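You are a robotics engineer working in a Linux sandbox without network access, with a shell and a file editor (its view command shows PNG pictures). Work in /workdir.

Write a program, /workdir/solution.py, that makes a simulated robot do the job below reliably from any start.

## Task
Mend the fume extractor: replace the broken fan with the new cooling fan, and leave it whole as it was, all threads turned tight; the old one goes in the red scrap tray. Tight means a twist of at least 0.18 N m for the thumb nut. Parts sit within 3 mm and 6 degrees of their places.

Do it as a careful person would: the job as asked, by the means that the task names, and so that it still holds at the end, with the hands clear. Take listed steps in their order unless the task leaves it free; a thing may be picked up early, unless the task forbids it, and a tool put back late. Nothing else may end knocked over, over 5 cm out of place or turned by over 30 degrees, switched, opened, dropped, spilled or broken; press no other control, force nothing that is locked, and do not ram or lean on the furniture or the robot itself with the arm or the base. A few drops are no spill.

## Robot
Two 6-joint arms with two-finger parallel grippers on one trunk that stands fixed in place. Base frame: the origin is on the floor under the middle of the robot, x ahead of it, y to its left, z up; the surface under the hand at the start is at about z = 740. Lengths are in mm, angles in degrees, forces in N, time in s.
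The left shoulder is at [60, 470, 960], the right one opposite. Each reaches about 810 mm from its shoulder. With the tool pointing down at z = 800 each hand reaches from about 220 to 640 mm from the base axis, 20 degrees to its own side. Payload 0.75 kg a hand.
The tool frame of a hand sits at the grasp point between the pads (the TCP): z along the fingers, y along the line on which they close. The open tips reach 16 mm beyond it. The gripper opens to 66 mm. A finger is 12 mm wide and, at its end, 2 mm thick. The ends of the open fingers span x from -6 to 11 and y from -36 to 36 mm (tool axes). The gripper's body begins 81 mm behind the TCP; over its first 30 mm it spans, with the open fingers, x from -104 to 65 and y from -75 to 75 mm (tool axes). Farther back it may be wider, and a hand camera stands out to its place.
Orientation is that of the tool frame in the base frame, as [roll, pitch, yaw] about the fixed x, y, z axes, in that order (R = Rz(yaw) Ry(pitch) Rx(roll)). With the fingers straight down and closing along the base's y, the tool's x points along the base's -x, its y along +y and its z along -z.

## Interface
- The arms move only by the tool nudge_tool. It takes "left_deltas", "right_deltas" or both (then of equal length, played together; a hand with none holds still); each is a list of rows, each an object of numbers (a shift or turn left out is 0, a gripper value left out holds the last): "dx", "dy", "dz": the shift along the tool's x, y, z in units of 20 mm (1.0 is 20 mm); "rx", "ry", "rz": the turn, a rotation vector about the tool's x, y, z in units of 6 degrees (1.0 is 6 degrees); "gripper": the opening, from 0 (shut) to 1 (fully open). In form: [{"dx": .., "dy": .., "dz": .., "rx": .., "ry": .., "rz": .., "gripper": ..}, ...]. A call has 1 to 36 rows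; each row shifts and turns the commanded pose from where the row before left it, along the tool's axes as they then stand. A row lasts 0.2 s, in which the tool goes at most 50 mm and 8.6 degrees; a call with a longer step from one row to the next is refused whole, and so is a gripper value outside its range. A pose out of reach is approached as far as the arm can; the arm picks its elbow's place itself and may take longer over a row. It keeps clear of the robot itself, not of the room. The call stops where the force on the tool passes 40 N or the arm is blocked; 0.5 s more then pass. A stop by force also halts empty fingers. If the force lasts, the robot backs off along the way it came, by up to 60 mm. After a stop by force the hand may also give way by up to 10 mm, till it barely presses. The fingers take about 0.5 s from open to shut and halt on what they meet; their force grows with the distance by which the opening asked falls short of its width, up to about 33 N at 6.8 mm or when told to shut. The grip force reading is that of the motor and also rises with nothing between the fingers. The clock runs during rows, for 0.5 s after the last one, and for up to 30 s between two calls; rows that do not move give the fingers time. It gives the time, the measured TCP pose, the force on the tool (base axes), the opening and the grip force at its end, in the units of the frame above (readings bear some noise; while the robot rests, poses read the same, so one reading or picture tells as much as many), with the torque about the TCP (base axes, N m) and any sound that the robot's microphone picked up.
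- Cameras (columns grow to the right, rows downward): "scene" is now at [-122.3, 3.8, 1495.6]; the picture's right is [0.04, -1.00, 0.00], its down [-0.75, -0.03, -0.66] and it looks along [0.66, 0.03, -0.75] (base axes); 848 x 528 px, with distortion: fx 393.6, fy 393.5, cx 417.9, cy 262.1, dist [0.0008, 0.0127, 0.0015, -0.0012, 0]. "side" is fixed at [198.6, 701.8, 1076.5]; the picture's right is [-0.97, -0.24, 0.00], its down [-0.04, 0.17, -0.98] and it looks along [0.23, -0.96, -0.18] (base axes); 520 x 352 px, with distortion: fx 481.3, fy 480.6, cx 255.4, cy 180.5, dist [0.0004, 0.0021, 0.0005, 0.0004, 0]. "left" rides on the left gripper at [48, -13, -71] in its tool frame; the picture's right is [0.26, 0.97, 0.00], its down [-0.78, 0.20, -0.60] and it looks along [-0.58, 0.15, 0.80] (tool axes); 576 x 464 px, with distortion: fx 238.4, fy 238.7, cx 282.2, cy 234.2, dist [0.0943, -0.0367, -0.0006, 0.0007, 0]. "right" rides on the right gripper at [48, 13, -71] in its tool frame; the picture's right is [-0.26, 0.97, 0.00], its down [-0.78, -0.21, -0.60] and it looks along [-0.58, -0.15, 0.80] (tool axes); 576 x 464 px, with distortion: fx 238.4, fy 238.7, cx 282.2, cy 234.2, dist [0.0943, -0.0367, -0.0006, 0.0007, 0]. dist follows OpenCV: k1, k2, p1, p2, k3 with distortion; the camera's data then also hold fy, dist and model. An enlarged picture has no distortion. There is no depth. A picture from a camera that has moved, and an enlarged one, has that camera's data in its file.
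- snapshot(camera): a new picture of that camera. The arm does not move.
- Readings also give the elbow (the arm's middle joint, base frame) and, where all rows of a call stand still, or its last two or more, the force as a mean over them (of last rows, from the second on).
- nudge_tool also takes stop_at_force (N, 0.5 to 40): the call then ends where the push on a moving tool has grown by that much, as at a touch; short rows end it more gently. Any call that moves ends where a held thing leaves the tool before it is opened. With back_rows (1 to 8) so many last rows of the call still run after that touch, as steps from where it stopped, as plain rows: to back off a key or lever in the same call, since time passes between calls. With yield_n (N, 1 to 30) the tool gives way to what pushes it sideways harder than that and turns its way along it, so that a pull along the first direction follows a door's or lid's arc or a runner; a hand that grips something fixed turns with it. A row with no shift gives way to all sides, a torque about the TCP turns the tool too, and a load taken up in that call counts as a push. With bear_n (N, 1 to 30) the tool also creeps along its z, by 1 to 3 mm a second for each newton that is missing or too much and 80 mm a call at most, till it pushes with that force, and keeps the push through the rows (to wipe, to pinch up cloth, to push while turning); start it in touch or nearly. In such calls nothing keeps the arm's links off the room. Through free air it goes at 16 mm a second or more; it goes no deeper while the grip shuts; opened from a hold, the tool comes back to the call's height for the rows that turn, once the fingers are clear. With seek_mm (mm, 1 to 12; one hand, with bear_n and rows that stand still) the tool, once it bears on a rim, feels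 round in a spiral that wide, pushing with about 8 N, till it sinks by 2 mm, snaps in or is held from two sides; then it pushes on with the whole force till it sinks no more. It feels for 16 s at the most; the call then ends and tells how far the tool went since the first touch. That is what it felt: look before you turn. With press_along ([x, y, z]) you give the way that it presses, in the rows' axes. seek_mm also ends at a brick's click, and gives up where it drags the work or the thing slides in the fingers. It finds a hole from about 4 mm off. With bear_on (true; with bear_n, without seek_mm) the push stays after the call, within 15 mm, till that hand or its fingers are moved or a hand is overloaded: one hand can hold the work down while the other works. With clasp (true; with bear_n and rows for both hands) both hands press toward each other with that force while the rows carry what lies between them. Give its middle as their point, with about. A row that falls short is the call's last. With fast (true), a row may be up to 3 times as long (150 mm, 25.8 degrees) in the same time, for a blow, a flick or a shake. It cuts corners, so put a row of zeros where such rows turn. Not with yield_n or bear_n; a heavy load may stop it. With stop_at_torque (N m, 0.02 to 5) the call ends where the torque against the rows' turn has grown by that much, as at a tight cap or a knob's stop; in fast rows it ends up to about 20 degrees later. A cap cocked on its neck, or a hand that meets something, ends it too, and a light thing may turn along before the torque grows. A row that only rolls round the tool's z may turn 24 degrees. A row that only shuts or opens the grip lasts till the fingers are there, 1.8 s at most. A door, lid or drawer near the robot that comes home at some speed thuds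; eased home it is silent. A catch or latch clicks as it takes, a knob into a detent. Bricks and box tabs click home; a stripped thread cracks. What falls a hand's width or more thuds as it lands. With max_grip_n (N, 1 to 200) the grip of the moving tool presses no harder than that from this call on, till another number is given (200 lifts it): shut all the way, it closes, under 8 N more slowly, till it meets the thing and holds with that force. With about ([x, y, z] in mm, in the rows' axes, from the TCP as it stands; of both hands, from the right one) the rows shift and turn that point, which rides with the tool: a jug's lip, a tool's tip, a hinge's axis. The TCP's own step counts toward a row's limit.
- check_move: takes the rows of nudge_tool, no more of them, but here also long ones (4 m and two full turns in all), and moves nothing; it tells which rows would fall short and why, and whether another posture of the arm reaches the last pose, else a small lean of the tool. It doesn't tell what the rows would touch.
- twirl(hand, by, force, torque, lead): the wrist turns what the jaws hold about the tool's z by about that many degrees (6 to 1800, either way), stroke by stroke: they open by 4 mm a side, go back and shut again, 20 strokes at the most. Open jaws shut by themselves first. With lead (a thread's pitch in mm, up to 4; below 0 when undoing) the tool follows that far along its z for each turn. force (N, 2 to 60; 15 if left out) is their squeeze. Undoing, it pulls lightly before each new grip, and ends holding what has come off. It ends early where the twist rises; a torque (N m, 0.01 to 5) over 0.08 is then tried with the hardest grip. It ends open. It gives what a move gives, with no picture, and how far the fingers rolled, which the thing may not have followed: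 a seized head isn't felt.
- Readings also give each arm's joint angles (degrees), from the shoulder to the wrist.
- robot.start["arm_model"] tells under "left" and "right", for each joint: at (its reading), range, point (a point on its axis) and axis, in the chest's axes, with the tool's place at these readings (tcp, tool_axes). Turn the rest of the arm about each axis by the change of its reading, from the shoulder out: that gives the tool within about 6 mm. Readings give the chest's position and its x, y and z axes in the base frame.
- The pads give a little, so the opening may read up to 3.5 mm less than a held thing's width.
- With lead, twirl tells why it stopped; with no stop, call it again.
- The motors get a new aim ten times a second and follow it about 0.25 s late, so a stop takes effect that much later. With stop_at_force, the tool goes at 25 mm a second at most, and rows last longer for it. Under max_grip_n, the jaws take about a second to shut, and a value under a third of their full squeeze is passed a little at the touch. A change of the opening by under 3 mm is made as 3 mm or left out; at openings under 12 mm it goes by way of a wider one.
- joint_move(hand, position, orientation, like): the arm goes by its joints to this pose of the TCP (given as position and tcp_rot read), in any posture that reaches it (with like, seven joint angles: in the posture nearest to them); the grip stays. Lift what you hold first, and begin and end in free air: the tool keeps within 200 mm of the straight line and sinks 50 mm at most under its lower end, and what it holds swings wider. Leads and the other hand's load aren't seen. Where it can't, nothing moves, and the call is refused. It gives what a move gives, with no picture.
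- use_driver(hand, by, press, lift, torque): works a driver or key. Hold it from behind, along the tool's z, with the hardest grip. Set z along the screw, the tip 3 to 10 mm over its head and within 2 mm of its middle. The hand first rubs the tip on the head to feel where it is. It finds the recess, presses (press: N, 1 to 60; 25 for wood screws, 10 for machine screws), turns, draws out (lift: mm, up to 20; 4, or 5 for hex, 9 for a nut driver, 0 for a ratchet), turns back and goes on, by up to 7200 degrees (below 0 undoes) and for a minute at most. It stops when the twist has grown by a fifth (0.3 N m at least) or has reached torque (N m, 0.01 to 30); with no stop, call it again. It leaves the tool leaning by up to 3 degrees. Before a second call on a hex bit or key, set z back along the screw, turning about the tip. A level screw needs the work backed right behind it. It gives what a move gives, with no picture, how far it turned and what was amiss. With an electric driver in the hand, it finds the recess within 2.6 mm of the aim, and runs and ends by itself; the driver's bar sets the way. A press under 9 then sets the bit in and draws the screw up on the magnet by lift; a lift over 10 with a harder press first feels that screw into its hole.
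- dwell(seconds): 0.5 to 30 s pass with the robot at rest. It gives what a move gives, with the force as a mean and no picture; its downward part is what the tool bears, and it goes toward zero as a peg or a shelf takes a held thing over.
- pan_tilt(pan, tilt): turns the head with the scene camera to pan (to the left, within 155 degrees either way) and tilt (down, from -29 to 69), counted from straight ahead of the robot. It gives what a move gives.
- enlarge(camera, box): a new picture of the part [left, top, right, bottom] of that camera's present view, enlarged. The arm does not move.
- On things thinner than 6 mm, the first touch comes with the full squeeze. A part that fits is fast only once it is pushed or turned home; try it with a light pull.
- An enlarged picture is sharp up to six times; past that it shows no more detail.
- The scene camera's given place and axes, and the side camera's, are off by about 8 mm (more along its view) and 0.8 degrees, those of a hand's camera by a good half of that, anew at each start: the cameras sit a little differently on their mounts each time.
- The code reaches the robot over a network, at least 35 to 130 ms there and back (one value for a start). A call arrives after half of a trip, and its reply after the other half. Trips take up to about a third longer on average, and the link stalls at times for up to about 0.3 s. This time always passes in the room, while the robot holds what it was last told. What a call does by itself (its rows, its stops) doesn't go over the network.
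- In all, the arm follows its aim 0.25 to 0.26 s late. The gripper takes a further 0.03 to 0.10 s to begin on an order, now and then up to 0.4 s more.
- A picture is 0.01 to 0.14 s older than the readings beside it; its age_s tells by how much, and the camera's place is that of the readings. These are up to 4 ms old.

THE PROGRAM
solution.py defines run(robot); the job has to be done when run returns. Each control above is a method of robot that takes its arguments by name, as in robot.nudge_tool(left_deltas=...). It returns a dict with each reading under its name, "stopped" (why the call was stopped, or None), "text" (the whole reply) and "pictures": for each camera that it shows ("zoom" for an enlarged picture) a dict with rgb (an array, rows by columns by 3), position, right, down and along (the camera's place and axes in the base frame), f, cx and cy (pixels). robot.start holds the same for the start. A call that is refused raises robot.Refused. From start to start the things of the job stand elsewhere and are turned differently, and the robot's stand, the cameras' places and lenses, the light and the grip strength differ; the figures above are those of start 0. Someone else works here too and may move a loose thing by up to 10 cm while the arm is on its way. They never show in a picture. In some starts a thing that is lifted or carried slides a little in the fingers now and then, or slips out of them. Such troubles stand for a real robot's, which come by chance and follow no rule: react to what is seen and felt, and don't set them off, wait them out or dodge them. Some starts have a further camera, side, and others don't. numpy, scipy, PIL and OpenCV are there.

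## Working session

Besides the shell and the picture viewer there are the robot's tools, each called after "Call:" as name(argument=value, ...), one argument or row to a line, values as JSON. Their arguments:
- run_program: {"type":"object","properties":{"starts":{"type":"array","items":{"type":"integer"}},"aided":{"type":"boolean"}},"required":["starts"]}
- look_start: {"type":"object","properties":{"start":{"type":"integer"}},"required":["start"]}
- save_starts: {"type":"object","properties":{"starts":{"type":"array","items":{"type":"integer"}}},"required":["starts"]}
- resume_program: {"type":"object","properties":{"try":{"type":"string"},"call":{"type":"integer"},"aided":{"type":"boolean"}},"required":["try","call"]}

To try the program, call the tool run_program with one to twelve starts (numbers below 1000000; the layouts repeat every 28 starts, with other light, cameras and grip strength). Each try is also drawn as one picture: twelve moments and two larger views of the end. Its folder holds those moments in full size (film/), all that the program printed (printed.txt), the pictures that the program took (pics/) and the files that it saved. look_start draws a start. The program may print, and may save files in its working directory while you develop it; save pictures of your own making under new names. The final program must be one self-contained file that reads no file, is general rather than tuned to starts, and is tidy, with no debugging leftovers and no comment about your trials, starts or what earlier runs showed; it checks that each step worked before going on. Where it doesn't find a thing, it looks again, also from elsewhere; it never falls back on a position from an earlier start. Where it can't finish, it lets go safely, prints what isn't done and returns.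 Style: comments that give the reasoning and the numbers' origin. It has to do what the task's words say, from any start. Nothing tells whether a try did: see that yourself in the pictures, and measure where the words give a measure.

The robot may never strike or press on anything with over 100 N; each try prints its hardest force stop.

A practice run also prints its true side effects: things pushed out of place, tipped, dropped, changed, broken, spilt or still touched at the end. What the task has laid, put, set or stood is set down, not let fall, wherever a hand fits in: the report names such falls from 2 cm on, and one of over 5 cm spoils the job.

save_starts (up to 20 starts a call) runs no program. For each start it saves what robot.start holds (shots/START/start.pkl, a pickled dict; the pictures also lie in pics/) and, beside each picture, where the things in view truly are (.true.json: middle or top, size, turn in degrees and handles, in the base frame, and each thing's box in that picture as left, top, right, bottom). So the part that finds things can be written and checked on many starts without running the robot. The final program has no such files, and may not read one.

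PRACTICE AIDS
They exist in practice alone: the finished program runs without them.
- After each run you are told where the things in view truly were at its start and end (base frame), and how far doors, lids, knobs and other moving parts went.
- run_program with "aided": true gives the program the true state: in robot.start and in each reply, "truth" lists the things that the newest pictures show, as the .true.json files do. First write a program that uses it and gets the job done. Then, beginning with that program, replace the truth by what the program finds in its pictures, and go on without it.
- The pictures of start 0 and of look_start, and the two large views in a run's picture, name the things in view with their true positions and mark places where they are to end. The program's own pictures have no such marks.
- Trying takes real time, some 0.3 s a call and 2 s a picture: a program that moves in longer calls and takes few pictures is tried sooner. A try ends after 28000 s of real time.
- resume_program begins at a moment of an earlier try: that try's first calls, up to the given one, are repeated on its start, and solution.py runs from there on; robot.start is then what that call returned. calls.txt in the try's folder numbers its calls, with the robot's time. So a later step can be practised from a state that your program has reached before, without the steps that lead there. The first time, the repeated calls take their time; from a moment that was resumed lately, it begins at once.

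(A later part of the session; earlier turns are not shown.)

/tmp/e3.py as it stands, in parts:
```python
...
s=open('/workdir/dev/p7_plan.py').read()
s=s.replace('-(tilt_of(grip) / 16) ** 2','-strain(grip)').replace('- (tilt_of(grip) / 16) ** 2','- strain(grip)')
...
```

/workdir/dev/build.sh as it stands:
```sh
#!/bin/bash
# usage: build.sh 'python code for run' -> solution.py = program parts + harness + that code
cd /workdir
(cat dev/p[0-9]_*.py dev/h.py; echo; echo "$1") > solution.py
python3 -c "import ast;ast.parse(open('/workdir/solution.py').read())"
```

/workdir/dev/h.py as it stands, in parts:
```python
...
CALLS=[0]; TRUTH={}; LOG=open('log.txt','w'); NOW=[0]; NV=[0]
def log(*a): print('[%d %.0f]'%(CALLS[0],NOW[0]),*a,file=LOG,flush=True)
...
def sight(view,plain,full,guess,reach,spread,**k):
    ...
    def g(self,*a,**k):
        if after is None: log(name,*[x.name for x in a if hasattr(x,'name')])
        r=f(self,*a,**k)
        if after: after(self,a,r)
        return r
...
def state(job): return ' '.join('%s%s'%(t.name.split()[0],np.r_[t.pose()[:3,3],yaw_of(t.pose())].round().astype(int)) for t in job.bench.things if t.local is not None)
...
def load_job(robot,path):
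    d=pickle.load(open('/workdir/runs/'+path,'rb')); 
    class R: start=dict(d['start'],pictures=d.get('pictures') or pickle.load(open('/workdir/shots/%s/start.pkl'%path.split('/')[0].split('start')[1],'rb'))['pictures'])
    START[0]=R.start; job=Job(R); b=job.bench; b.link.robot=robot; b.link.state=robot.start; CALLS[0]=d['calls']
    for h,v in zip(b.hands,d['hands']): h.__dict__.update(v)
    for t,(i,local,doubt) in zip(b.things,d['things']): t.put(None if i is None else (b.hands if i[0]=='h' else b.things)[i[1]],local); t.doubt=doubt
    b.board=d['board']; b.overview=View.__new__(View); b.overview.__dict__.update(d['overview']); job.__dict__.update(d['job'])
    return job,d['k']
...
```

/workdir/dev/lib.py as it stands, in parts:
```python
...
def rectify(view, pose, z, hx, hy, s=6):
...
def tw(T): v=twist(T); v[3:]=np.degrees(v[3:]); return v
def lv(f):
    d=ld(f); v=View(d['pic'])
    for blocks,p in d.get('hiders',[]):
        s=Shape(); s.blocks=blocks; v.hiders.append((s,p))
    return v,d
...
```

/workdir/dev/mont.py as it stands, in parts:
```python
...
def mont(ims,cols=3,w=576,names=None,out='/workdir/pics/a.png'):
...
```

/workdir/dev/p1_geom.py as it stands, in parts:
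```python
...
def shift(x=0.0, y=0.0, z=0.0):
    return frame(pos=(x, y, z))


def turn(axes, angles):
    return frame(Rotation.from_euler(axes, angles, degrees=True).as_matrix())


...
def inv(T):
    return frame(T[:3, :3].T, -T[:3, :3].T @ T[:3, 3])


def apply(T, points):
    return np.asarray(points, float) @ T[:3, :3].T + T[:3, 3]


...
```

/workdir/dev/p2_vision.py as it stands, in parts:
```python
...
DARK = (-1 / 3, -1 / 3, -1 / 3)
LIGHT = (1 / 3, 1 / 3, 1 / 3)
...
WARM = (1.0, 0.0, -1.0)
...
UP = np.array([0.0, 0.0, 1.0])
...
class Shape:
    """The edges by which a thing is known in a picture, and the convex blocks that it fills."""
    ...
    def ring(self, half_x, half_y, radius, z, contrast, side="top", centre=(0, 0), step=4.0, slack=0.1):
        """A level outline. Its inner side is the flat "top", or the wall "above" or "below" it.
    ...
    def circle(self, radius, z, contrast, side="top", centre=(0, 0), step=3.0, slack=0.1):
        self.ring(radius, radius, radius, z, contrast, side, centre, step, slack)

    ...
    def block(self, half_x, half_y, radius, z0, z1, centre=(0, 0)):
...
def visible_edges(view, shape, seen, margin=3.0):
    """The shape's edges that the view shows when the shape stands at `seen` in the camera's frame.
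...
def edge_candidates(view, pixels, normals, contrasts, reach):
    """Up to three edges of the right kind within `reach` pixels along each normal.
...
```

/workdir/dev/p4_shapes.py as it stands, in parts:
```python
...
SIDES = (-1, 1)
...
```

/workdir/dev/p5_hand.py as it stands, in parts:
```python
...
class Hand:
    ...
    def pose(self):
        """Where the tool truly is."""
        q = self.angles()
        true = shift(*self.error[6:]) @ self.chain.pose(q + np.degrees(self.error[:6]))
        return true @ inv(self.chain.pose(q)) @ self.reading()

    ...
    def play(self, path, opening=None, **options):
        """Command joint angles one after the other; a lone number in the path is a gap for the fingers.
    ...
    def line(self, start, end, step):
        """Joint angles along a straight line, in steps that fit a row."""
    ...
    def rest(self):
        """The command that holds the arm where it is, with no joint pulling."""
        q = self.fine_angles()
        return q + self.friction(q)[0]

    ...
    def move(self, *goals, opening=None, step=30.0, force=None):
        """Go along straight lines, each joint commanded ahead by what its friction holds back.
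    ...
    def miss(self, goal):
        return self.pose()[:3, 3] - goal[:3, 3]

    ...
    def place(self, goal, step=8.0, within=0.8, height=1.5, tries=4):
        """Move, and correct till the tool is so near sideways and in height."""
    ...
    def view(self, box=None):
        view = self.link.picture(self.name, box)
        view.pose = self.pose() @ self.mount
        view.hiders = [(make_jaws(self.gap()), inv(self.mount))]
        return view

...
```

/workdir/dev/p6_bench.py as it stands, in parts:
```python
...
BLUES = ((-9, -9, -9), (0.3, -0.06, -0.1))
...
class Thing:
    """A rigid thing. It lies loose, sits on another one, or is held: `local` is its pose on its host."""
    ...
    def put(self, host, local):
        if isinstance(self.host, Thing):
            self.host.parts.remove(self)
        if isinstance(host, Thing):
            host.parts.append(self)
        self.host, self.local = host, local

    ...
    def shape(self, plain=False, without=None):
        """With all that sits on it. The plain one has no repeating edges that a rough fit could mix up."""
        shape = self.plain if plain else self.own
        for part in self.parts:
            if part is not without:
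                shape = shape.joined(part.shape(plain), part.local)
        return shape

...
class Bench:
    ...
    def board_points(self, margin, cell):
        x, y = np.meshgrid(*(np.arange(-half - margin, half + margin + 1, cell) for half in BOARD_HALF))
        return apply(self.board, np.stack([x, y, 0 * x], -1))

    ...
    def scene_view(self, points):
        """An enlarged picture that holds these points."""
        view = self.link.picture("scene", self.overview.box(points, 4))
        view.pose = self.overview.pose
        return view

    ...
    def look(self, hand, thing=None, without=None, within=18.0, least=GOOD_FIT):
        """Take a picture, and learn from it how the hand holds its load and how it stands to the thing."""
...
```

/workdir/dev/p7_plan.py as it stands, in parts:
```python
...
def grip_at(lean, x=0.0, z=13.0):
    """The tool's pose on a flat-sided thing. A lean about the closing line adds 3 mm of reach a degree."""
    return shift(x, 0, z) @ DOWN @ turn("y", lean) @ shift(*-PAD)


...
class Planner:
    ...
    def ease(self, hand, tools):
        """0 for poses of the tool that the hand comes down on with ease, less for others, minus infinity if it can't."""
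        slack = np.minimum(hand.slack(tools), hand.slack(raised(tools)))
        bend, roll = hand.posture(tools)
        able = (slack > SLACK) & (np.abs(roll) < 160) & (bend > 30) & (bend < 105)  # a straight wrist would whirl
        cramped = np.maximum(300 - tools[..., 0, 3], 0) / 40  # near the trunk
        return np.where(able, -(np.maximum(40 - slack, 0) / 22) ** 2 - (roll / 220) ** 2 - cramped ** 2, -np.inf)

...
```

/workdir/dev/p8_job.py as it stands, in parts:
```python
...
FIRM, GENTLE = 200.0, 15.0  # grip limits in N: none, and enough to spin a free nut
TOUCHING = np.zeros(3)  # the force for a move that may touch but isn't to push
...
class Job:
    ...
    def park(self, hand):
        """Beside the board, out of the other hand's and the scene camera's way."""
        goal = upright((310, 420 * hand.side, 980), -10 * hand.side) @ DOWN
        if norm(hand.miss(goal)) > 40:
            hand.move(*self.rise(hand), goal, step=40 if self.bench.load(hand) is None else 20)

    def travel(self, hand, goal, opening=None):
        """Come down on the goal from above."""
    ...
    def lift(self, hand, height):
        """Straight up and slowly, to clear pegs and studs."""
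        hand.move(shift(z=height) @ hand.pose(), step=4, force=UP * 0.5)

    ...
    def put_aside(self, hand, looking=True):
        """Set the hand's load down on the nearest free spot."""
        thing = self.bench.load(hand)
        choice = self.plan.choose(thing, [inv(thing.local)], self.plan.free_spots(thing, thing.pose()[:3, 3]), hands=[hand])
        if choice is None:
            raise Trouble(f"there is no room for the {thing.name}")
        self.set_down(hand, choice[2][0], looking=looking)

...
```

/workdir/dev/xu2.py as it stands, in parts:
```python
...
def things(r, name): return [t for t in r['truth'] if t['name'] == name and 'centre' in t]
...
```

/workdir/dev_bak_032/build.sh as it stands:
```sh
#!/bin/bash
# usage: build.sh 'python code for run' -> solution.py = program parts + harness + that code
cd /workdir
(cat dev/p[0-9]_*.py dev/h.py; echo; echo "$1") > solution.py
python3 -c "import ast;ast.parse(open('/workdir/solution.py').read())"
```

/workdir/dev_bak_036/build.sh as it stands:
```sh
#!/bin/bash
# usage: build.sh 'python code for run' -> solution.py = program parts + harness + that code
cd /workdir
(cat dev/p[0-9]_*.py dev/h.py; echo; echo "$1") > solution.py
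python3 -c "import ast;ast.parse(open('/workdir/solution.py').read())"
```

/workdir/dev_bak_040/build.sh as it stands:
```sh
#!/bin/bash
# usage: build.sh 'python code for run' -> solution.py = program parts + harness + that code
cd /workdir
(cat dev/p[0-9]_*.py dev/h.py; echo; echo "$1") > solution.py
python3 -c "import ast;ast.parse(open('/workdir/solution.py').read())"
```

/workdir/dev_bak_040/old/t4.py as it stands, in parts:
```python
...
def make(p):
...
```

View /workdir/pics/a.png

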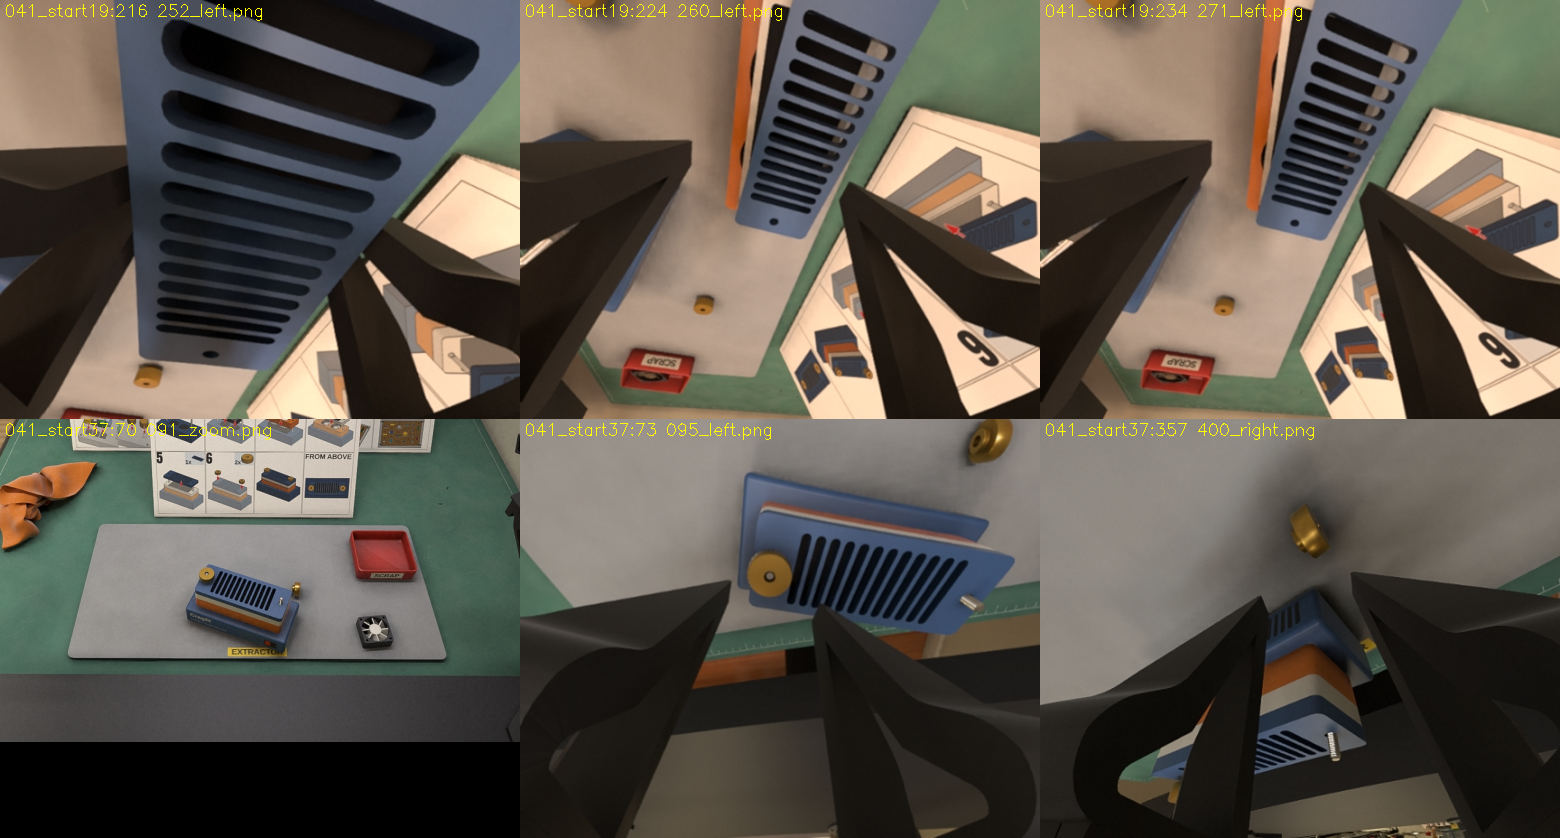

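```bash
cd /workdir/dev; sed -n '1,/^class Shape/p' p2_vision.py; sed -n '/^def edge_candidates/,/^def sight/p' p2_vision.py; cat sv.py mont.py
```

```text
# ----------------------------------------------------------------------------------------------
# Pictures and the fitting of shapes to their edges
# ----------------------------------------------------------------------------------------------

# Each edge of a shape says how its inner side differs from its outer one, as weights on the
# logarithms of red, green and blue. Such differences don't depend on brightness or colour cast.
DARK = (-1 / 3, -1 / 3, -1 / 3)
LIGHT = (1 / 3, 1 / 3, 1 / 3)
DULL = (0.0, 0.0, -1.0)  # black against grey as well as against blue
BLUE = (-1.0, 0.0, 1.0)
WARM = (1.0, 0.0, -1.0)
YELLOW = (0.4, 0.6, -1.0)
RED = (1.0, -1.0, 0.0)
UP = np.array([0.0, 0.0, 1.0])


class View:
    """One picture with its lens and the best guess of its camera's pose."""

    def __init__(self, picture):
        self.rgb = np.asarray(picture["rgb"])
        self.f = np.array([picture["f"], picture.get("fy", picture["f"])], float)
        self.c = np.array([picture["cx"], picture["cy"]], float)
        self.dist = np.array(picture["dist"] if picture.get("dist") is not None else [0] * 5, float)
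        axes = np.stack([picture["right"], picture["down"], picture["along"]], 1)
        self.pose = frame(Rotation.from_matrix(axes).as_matrix(), picture["position"])
        self.smooth = cv2.GaussianBlur(self.rgb.astype(np.float32), (0, 0), 0.8)
        self.size = np.array(self.rgb.shape[1::-1], float)
        self.hiders = []  # (shape, pose in the camera's frame) of what may stand in the way

    def lens(self, points):
        """Pixels of points that are given in the camera's frame."""
        z = np.maximum(points[..., 2], 1.0)
        x, y = np.clip(points[..., 0] / z, -2, 2), np.clip(points[..., 1] / z, -2, 2)
        k1, k2, p1, p2, k3 = self.dist
        r2 = np.minimum(x * x + y * y, 2.6)  # the polynomial folds back outside the picture
        s = 1 + r2 * (k1 + r2 * (k2 + r2 * k3))
        u = x * s + 2 * p1 * x * y + p2 * (r2 + 2 * x * x)
        v = y * s + p1 * (r2 + 2 * y * y) + 2 * p2 * x * y
        return np.stack([u, v], -1) * self.f + self.c

    def project(self, points):
        return self.lens(apply(inv(self.pose), points))

    def box(self, points, margin):
        pixels = self.project(np.reshape(points, (-1, 3)))
        return np.r_[np.maximum(pixels.min(0) - margin, 0), np.minimum(pixels.max(0) + margin, self.size)]

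    def rays(self, pixels):
        """Directions in the camera's frame."""
        K = np.array([[self.f[0], 0, self.c[0]], [0, self.f[1], self.c[1]], [0, 0, 1]])
        xy = cv2.undistortPoints(np.asarray(pixels, float).reshape(-1, 1, 2), K, self.dist)[:, 0]
        return np.c_[xy, np.ones(len(xy))]

    def on_level(self, pixels, z):
        rays = self.rays(pixels) @ self.pose[:3, :3].T
        return self.pose[:3, 3] + rays * ((z - self.pose[2, 3]) / np.minimum(rays[:, 2], -1e-3))[:, None]

    def inside(self, pixels, margin=0.0):
        return np.all((pixels >= margin) & (pixels <= self.size - 1 - margin), axis=-1)

    def hidden(self, points):
        """Which of these points (in the camera's frame) lie behind something that is known."""
        hidden = np.zeros(len(points), bool)
        for other, place in self.hiders:
            hidden |= other.hides(inv(place)[:3, 3], apply(inv(place), points), 0.0)
        return hidden

    def shows(self, points):
        points = apply(inv(self.pose), points)
        return (points[:, 2] > 15) & self.inside(self.lens(points), 1) & ~self.hidden(points)

    def tones(self, points):
        """Logarithms of red, green and blue where these points lie; 12 keeps the grain in black down."""
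        return np.log(self.colours(self.project(points)) + 12)

    def colours(self, pixels):
        pixels = np.asarray(pixels, np.float32)
        grid = pixels.reshape(-1, pixels.shape[-2], 2)
        out = cv2.remap(self.smooth, grid, None, cv2.INTER_LINEAR, borderMode=cv2.BORDER_REPLICATE)
        return out.reshape(pixels.shape[:-1] + (3,))


def outline(half_x, half_y, radius, step, centre=(0, 0)):
    """Points and outward normals round a rectangle with rounded corners (or round a circle)."""
    points, normals = [], []
    for k, (sx, sy) in enumerate(((1, 1), (-1, 1), (-1, -1), (1, -1))):
        corner = np.array([sx * (half_x - radius), sy * (half_y - radius)])
        count = max(2, int(round(radius * np.pi / 2 / step)))
        for a in (k + (np.arange(count) + 0.5) / count) * np.pi / 2:
            normals.append([np.cos(a), np.sin(a)])
            points.append(corner + radius * np.array(normals[-1]))
        side = np.array([np.cos((k + 1) * np.pi / 2), np.sin((k + 1) * np.pi / 2)])
        length = 2 * ((half_y if k % 2 else half_x) - radius)
        count = int(round(length / step))
        for s in (np.arange(count) + 0.5) / max(count, 1) * length:
            normals.append(side)
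            points.append(corner + radius * side + s * np.array([-side[1], side[0]]))
    return np.array(points) + centre, np.array(normals)


def along_line(start, end, step):
    count = max(1, int(round(norm(np.subtract(end, start)) / step)))
    return np.add(start, np.outer((np.arange(count) + 0.5) / count, np.subtract(end, start)))


class Shape:
def edge_candidates(view, pixels, normals, contrasts, reach):
    """Up to three edges of the right kind within `reach` pixels along each normal.

    Gives their offsets in pixels and their strengths (0 where there is none)."""
    span = int(np.ceil(reach)) + 4
    steps = np.arange(-span, span + 1.0)
    along = np.c_[-normals[:, 1], normals[:, 0]]
    line = pixels[:, None] + steps[:, None] * normals[:, None]
    colour = sum(view.colours(line + k * along[:, None]) for k in (-1.2, 0, 1.2)) / 3
    tone = np.einsum("nsc,nc->ns", np.log(colour + 12), contrasts)
    rise = np.zeros_like(tone)
    rise[:, 2:-2] = tone[:, 4:] - tone[:, :-4]
    # The place comes from the plain colour gradient, since the logarithm would pull it to the dark side.
    slope = np.zeros_like(tone)
    slope[:, 1:-1] = np.linalg.norm(colour[:, 2:] - colour[:, :-2], axis=2)
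    peak = np.zeros(tone.shape, bool)
    peak[:, 1:-1] = (slope[:, 1:-1] >= slope[:, :-2]) & (slope[:, 1:-1] > slope[:, 2:])
    strength = np.where(peak & (rise > 0.09) & (np.abs(steps) <= span - 4) & view.inside(line, 1), rise, 0)
    best = np.clip(np.argsort(-strength, 1)[:, :3], 1, 2 * span - 1)
    before, at, after = (np.take_along_axis(slope, best + k, 1) for k in (-1, 0, 1))
    fraction = np.clip(0.5 * (before - after) / np.minimum(before - 2 * at + after, -1e-6), -0.5, 0.5)
    strength = np.take_along_axis(strength, best, 1)
    return steps[best] + fraction, np.where(strength > 0.3 * strength[:, :1], strength, 0)


class Fit:
    """What a fit found: the pose, the share of visible edges that matched, and its firmness."""

    def __init__(self, pose, share=0.0, count=0, information=np.zeros((6, 6))):
        self.pose, self.share, self.count, self.information = pose, share, count, information


def fit_shape(view, shape, guess, spread, reaches, prior=None):
    """Move the shape from `guess` (base frame) till its edges lie on those in the view.

    spread: how far (three mm, three degrees, in the shape's axes) the pose may lie from `prior`.
    reaches: how many mm around each edge is searched, round by round."""
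    pose, prior = guess, guess if prior is None else prior
    stiffness = np.diag(1 / np.maximum(np.r_[spread[:3], np.radians(spread[3:])], 1e-4) ** 2)
    for reach in reaches:
        seen = inv(view.pose) @ pose
        points, pixels, normals, contrasts, slack = visible_edges(view, shape, seen)
        if len(points) < 12:
            return Fit(pose)
        scale = view.f[0] / np.median(points[:, 2])
        window, noise = max(reach * scale, 2.5), np.hypot(0.35, slack * scale)
        offsets, strengths = edge_candidates(view, pixels, normals, contrasts, window)
        local = apply(inv(seen), points)
        moves = [np.broadcast_to(e, local.shape) for e in np.eye(3)] + [np.cross(e, local) / 50 for e in np.eye(3)]
        slopes = [np.sum((view.lens(points + 0.05 * m @ seen[:3, :3].T) - pixels) * normals, 1) / 0.05 for m in moves]
        slopes = np.stack(slopes, 1) * [1, 1, 1, 50, 50, 50]
        step, away = np.zeros(6), twist(inv(prior) @ pose)
        for width in (1.0, 0.7, 0.5, 0.35, 0.25):
            # Each sample pulls toward its nearest candidate, the less the farther off that is.
            limit = np.maximum(window * width * 1.3, 3.5 * noise)
            misses = np.where(strengths > 0, offsets - (slopes @ step)[:, None], 1e6)
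            miss = np.take_along_axis(misses, np.argmin(np.abs(misses), 1)[:, None], 1)[:, 0]
            weights = np.maximum(1 - (miss / limit) ** 2, 0) ** 2 / np.maximum(noise, limit / 5) ** 2
            weights *= 0.25  # neighbouring samples share their errors
            information = slopes.T @ (weights[:, None] * slopes)
            step += np.linalg.solve(information + stiffness, slopes.T @ (weights * miss) - stiffness @ (away + step))
        pose = pose @ untwist(step)
    matched = np.abs(miss) < 3 * noise
    return Fit(pose, float(matched.mean()), int(matched.sum()), information)


def slide_shape(view, shape, guess, reach):
    """Slide the shape's picture by up to `reach` mm to where most edges fit; gives pose and score."""
    seen = inv(view.pose) @ guess
    points, pixels, normals, contrasts, _ = visible_edges(view, shape, seen)
    if len(points) < 8:
        return guess, 0.0
    pick = np.linspace(0, len(points) - 1, min(len(points), 160)).astype(int)
    pixels, normals, contrasts = pixels[pick], normals[pick], contrasts[pick]
    middle = points.mean(0)
    scale = view.f[0] / middle[2]
    gap = max(2.0, reach * scale / 14)
    steps = np.arange(-14, 15) * min(gap, reach * scale / 14)
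    slides = np.stack(np.meshgrid(steps, steps), -1).reshape(-1, 2)
    at = pixels[:, None] + slides
    rise = np.log((view.colours(at + gap * normals[:, None]) + 12) / (view.colours(at - gap * normals[:, None]) + 12))
    scores = np.clip(np.einsum("nsc,nc->ns", rise, contrasts), -0.3, 0.5).mean(0) / 0.5
    best = np.argmax(scores)
    before, after = unit(view.rays(view.lens(middle) + np.array([[0, 0], slides[best]])))
    return view.pose @ untwist(np.r_[0, 0, 0, np.cross(before, after)]) @ seen, float(scores[best])


def sight(view, plain, full, guess, reach, spread, tries=12):
import sys; sys.path.insert(0,'/workdir/dev')
from lib import *
def shp(d): s=Shape(); s.__dict__.update(d); return s
if __name__=='__main__':
    ims=[];names=[]
    for f in sys.argv[2:]:
        v,d=lv(f); ims.append(draw(v,[(shp(d['full']),d['pose'])],zoom=2,crop=sys.argv[1]=='c')); names.append(f.split('/')[-1])
    mont(ims,min(3,len(ims)),min(1000,1900//min(3,len(ims))),names)
import sys,pickle,cv2,numpy as np,os
def load(f):
    if f.endswith('.pkl'): return pickle.load(open(f,'rb'))['pic']['rgb'][:,:,::-1].copy()
    return cv2.imread(f)
def mont(ims,cols=3,w=576,names=None,out='/workdir/pics/a.png'):
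    o=[]
    for i,im in enumerate(ims):
        s=w/im.shape[1]; im=cv2.resize(im,None,fx=s,fy=s,interpolation=cv2.INTER_AREA if s<1 else cv2.INTER_CUBIC)
        if names: cv2.putText(im,names[i],(4,16),0,0.55,(0,255,255),1)
        o.append(im)
    h=max(i.shape[0] for i in o)
    o=[np.pad(i,((0,h-i.shape[0]),(0,max(0,w-i.shape[1])),(0,0)))[:,:w] for i in o]
    while len(o)%cols: o.append(o[0]*0)
    cv2.imwrite(out,np.vstack([np.hstack(o[r:r+cols]) for r in range(0,len(o),cols)]))
if __name__=='__main__':
    cols=int(sys.argv[1]); w=int(sys.argv[2]); fs=sys.argv[3:]
    mont([load(f) for f in fs],cols,w,[os.path.basename(f) for f in fs])
```

```bash
cd /workdir/dev; grep "CK" /workdir/runs/041_start31/log.txt | sed 's/.*CK//' | tr '\n' ' '; grep -m8 "DONE" /workdir/runs/041_start31/log.txt | tail -1; cat > x1.txt <<'EOF'
def shot(job,hand,name):
    v=hand.view(); pickle.dump(dict(pic=dict(rgb=v.rgb,f=v.f[0],fy=v.f[1],cx=v.c[0],cy=v.c[1],dist=v.dist,position=v.pose[:3,3],right=v.pose[:3,0],down=v.pose[:3,1],along=v.pose[:3,2]),hiders=[(s.blocks,p) for s,p in v.hiders],stack=job.bench.stack.pose(),truth=TRUTH.get(CALLS[0])),open(name+'.pkl','wb'))
def run(robot):
    job,k=load_job(robot,'041_start31/ck8.pk'); b=job.bench; h=b.left; st=b.stack; P=job.plan
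    ghosts=[]
    for name,z0,hh in (('grille',37,10),('filter',24,13)):
        tool=max([st.pose()@turn('z',a)@grip_at(0,z=z0+9.5) for a in (0,180)],key=lambda t:P.ease(h,t))
        job.travel(h,shift(z=70)@tool,66); shot(job,h,name+'_hi')
        if name=='grille': b.look(h,st)
        h.place(shift(z=25)@tool,within=1,tries=3); shot(job,h,name+'_lo')
        h.move(tool,step=6,force=TOUCHING); h.move(tool,force=TOUCHING); h.play([h.rest(),0],max_grip_n=FIRM); log(h.miss(tool))
        sh=Shape(); sh.block(76,29,5.7,0,hh); g=Thing(name,sh,BLUES,180); b.things.append(g); g.put(h,inv(h.pose())@st.pose()@shift(z=z0))
        job.lift(h,20); shot(job,h,name+'_held'); job.put_aside(h,looking=False); ghosts.append(g)
        h.move(shift(z=40)@h.pose()); shot(job,h,name+'_down')
    job.travel(h,shift(z=50)@tool,66); shot(job,h,'shroud_hi'); h.move(shift(z=15)@tool); shot(job,h,'shroud_lo')
    job.park(h); v=b.scene_view(b.board_points(0,20)); print(state(job))
    v=b.scene_view(np.vstack([apply(t.pose(),t.shape().tops) for t in ghosts+[st]]))
EOF
./build.sh "$(cat x1.txt)"
```

```text
 1@18  2@29  3@76  4@127  5@145  6@148  7@166  8@200  9@233  10@372  11@499  12@516  13@522 [200 390] DONE extractor[336  11 748 107] scrap[ 316 -260  748   77] cover[465 123 748 118] new[343 -13 788 107] broken[ 318 -259  754   32] sound[329  36 788 107] thumb[ 418 -157  748   28] thumb[308 206 748 -62]
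```

Call:
resume_program(
  try="041_start31",
  call=200,
  aided=true,
)

```text
start 31: the program ran to its end; ended at 458 s after 46 calls; force stops 0; side effects: none; picture: runs/042_start31/film.png
truly, at the start (base frame, mm): fume extractor base middle [461.0, 110.0, 797.0], turned -74.0 degrees; cooling fan middle [512.0, -101.0, 758.0], turned -176.0 degrees; fan shroud middle [461.0, 110.0, 800.0], turned -74.0 degrees; carbon filter middle [461.0, 110.0, 818.0], turned -74.0 degrees; intake grille middle [461.0, 110.0, 830.0], turned -74.0 degrees; thumb nut middle [443.0, 173.0, 842.0], turned -74.0 degrees; thumb nut middle [480.0, 48.0, 842.0], turned -74.0 degrees; red scrap tray top [324.0, -257.0, 752.0], turned 77.0 degrees; grey parts board middle [429.0, -4.0, 744.0], turned -92.0 degrees; red scrap tray middle [324.0, -257.0, 763.0], turned 77.0 degrees; fume extractor leaflet middle [710.0, -31.0, 873.0], turned -92.0 degrees
truly, at the end (base frame, mm): fume extractor base middle [342.0, 14.0, 797.0], turned -73.0 degrees; cooling fan middle [334.0, 38.0, 798.0], turned -73.0 degrees; cooling fan middle [349.0, -10.0, 798.0], turned -73.0 degrees; fan shroud middle [470.0, 126.0, 760.0], turned -61.0 degrees; carbon filter middle [533.0, 223.0, 754.0], turned -91.0 degrees; intake grille middle [372.0, 267.0, 753.0], turned -2.0 degrees; thumb nut middle [310.0, 210.0, 755.0], turned 139.0 degrees; thumb nut middle [423.0, -156.0, 755.0], turned 138.0 degrees; broken fan middle [325.0, -256.0, 762.0], turned -147.0 degrees; red scrap tray top [324.0, -257.0, 752.0], turned 77.0 degrees; red scrap tray middle [324.0, -257.0, 763.0], turned 77.0 degrees; orange cloth middle [654.0, 427.0, 766.0], its own corners [[540.0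, 469.0, 741.0], [680.0, 443.0, 741.0], [796.0, 349.0, 741.0], [598.0, 468.0, 800.0]], 19% lying open
extractor[336  11 748 107] scrap[ 316 -260  748   77] cover[465 123 748 118] new[343 -13 788 107] broken[ 318 -259  754   32] sound[329  36 788 107] thumb[ 418 -157  748   28] thumb[308 206 748 -62] grille[370 265 748 178] filter[529 220 748  88]
```

```bash
cd /workdir/runs/042_start31; Z=$(ls pics/*zoom.png | tail -1); cd /workdir/dev; R=/workdir/runs/042_start31; python3 mont.py 4 430 $R/grille_held.pkl $R/grille_down.pkl $R/filter_hi.pkl $R/filter_held.pkl $R/filter_down.pkl $R/shroud_hi.pkl $R/shroud_lo.pkl $R/$Z; cat lib.py | head -40
```

```text
import glob,pickle,sys,json
from scipy.spatial import ConvexHull
for f in sorted(glob.glob('/workdir/dev/p[0-9]_*.py')): exec(compile(open(f).read(),f,'exec'))
np.set_printoptions(precision=2, suppress=True, linewidth=200)
sys.path.insert(0,'/workdir/dev')
from mont import mont
def ld(f): return pickle.load(open(glob.glob(f)[0],'rb'))
def draw(view, items, zoom=1, crop=True):
    im=cv2.resize(view.rgb[:,:,::-1],None,fx=zoom,fy=zoom,interpolation=cv2.INTER_CUBIC).copy()
    allp=[]
    for shape,pose in items:
        pts,pix,nrm,con,sl=visible_edges(view,shape,inv(view.pose)@pose)
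        if len(pts)==0: continue
        off,st=edge_candidates(view,pix,nrm,con,3)
        ok=np.any((st>0)&(np.abs(off)<3*np.hypot(.35,sl*view.f[0]/np.median(pts[:,2]))[:,None]),1)
        for p,o in zip(pix,ok):
            q=((p+.5)*zoom-.5)
            cv2.circle(im,tuple(np.round(q*16).astype(int)),20,(0,255,0) if o else (255,0,255),-1,cv2.LINE_AA,4)
        allp.append(pix*zoom)
    if crop and allp:
        p=np.vstack(allp); a=np.maximum(p.min(0)-30,0).astype(int); b=(p.max(0)+30).astype(int)
        im=im[a[1]:b[1],a[0]:b[0]]
    return im
def rectify(view, pose, z, hx, hy, s=6):
    x,y=np.meshgrid(np.arange(-hx*s,hx*s+1)/s,-np.arange(-hy*s,hy*s+1)/s)
    P=apply(pose,np.stack([x,y,np.full(x.shape,z)],-1))
    im=cv2.remap(view.rgb,view.project(P).astype(np.float32),None,cv2.INTER_CUBIC)[:,:,::-1].copy()
    for k in range(-(hx//10)*10,hx+1,10):
        cv2.line(im,((k+hx)*s,0),((k+hx)*s,8),(0,255,255),1); cv2.putText(im,str(k),((k+hx)*s-8,20),0,.35,(0,255,255),1)
    for k in range(-(hy//10)*10,hy+1,10):
        cv2.line(im,(0,(hy-k)*s),(8,(hy-k)*s),(0,255,255),1); cv2.putText(im,str(k),(10,(hy-k)*s+4),0,.35,(0,255,255),1)
    return im
def tcp(r,h): return shift(*r[h+'_position'])@turn('xyz',r[h+'_tcp_rot'])
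def tw(T): v=twist(T); v[3:]=np.degrees(v[3:]); return v
def lv(f):
    d=ld(f); v=View(d['pic'])
    for blocks,p in d.get('hiders',[]):
        s=Shape(); s.blocks=blocks; v.hiders.append((s,p))
    return v,d
def last(): return sorted(glob.glob('/workdir/runs/*'))[-1]
```

View /workdir/pics/a.png

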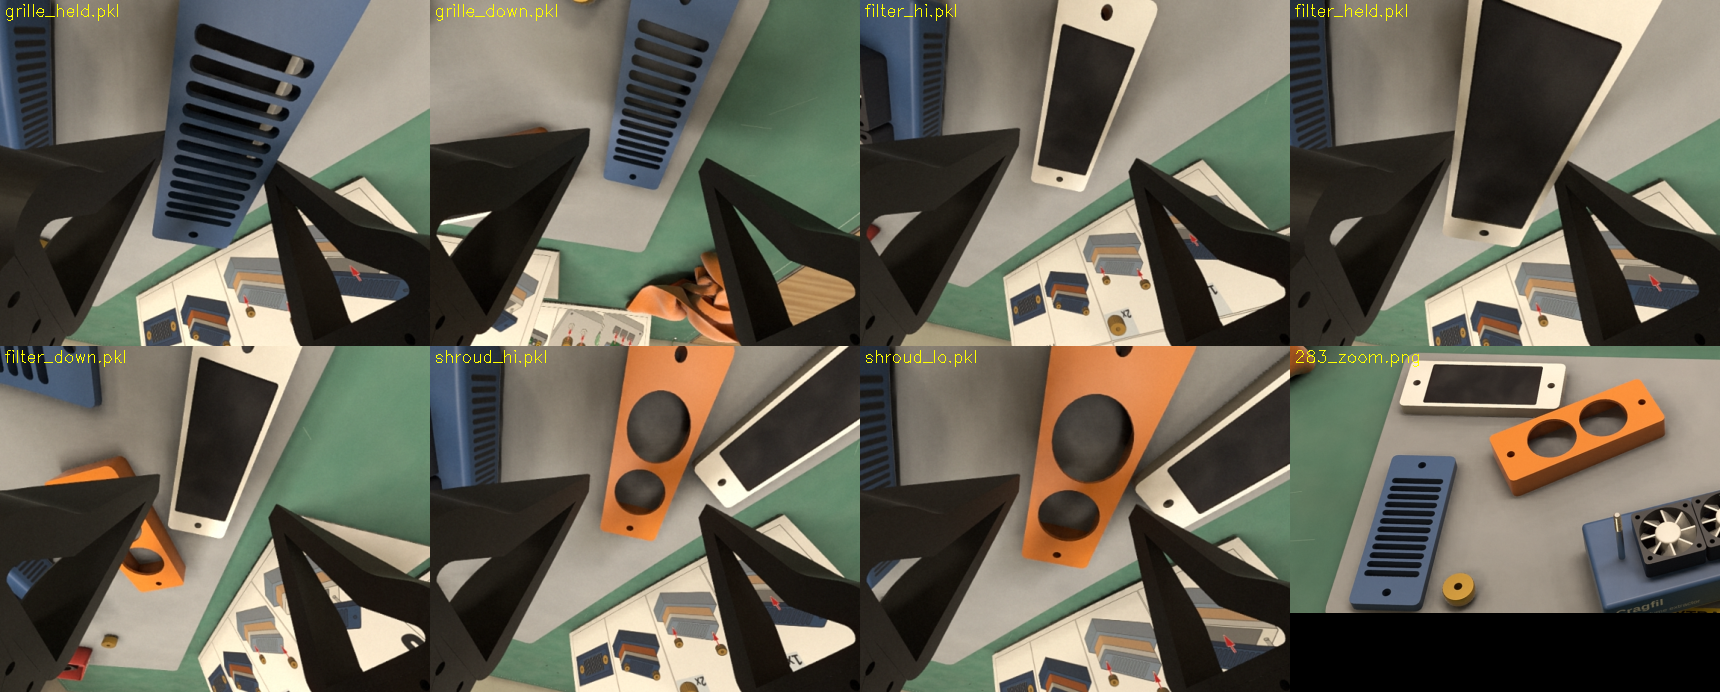

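```bash
cd /workdir/dev; cat > t23.py <<'EOF'
from lib import *
R='/workdir/runs/042_start31/'
def layer(h,c):
    s=Shape(); s.ring(76,29,5.7,h,c,slack=0.15)
    for sd in SIDES: s.circle(3.4,h,DARK,centre=(65*sd,0),step=1.3)
    s.block(76,29,5.7,0,h); return s
ims=[]
for n,h,z,c in (('filter_hi',13,24,LIGHT),('shroud_hi',24,0,WARM)):
    v,d=lv(R+n+'.pkl'); s=layer(h,c)
    f=sight(v,s,s,d['stack']@shift(z=z),12,[8,8,5,4,4,4]); print(n,f.share,tw(inv(d['stack']@shift(z=z))@f.pose))
    ims.append(rectify(v,f.pose,h,80,32,8))
    def size(make,vals):
        out=[]
        for a in vals:
            t=make(a); pts,pix,nrm,con,sl=visible_edges(v,t,inv(v.pose)@f.pose); off,st=edge_candidates(v,pix,nrm,con,4); ok=st[:,0]>0
            out.append((a,ok.mean().round(2),np.median(off[ok,0]*pts[ok,2]/v.f[0]).round(2),np.std(off[ok,0]).round(2)))
        print(out)
    def mk(fn):
        def g(a):
            t=Shape(); fn(t,a); return t
        return g
    size(mk(lambda t,a:[t.circle(a,h,DARK,centre=(65*sd,0),step=1.3) for sd in SIDES]),(3.2,3.6))
    if h==13:
        size(mk(lambda t,a:[t.line((sd*a,-20,h),(sd*a,20,h),(-sd,0,0),UP,DARK) for sd in SIDES]),(52,53,54))
        size(mk(lambda t,a:[t.line((-45,sd*a,h),(45,sd*a,h),(0,-sd,0),UP,DARK) for sd in SIDES]),(23,24))
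    else:
        size(mk(lambda t,a:[t.circle(a,h,np.negative(WARM),centre=(25.5*sd,0)) for sd in SIDES]),(22,23))
mont(ims,1,1281)
EOF
python3 t23.py
```

```text
filter_hi 1.0 [ 0.15 -0.12  0.25 -0.19 -0.24  0.16]
[(3.2, np.float64(1.0), np.float64(-0.15), np.float64(0.34)), (3.6, np.float64(1.0), np.float64(0.23), np.float64(0.09))]
[(52, np.float64(0.5), np.float64(-1.29), np.float64(0.06)), (53, np.float64(1.0), np.float64(-0.84), np.float64(0.88)), (54, np.float64(1.0), np.float64(0.26), np.float64(0.09))]
[(23, np.float64(1.0), np.float64(-1.78), np.float64(0.37)), (24, np.float64(1.0), np.float64(-0.76), np.float64(0.17))]
shroud_hi 1.0 [-0.2  -0.49  0.19 -0.1  -0.27  0.09]
[(3.2, np.float64(1.0), np.float64(-0.06), np.float64(0.34)), (3.6, np.float64(1.0), np.float64(0.27), np.float64(0.12))]
[(22, np.float64(0.79), np.float64(-0.26), np.float64(0.76)), (23, np.float64(0.78), np.float64(0.76), np.float64(0.36))]
```

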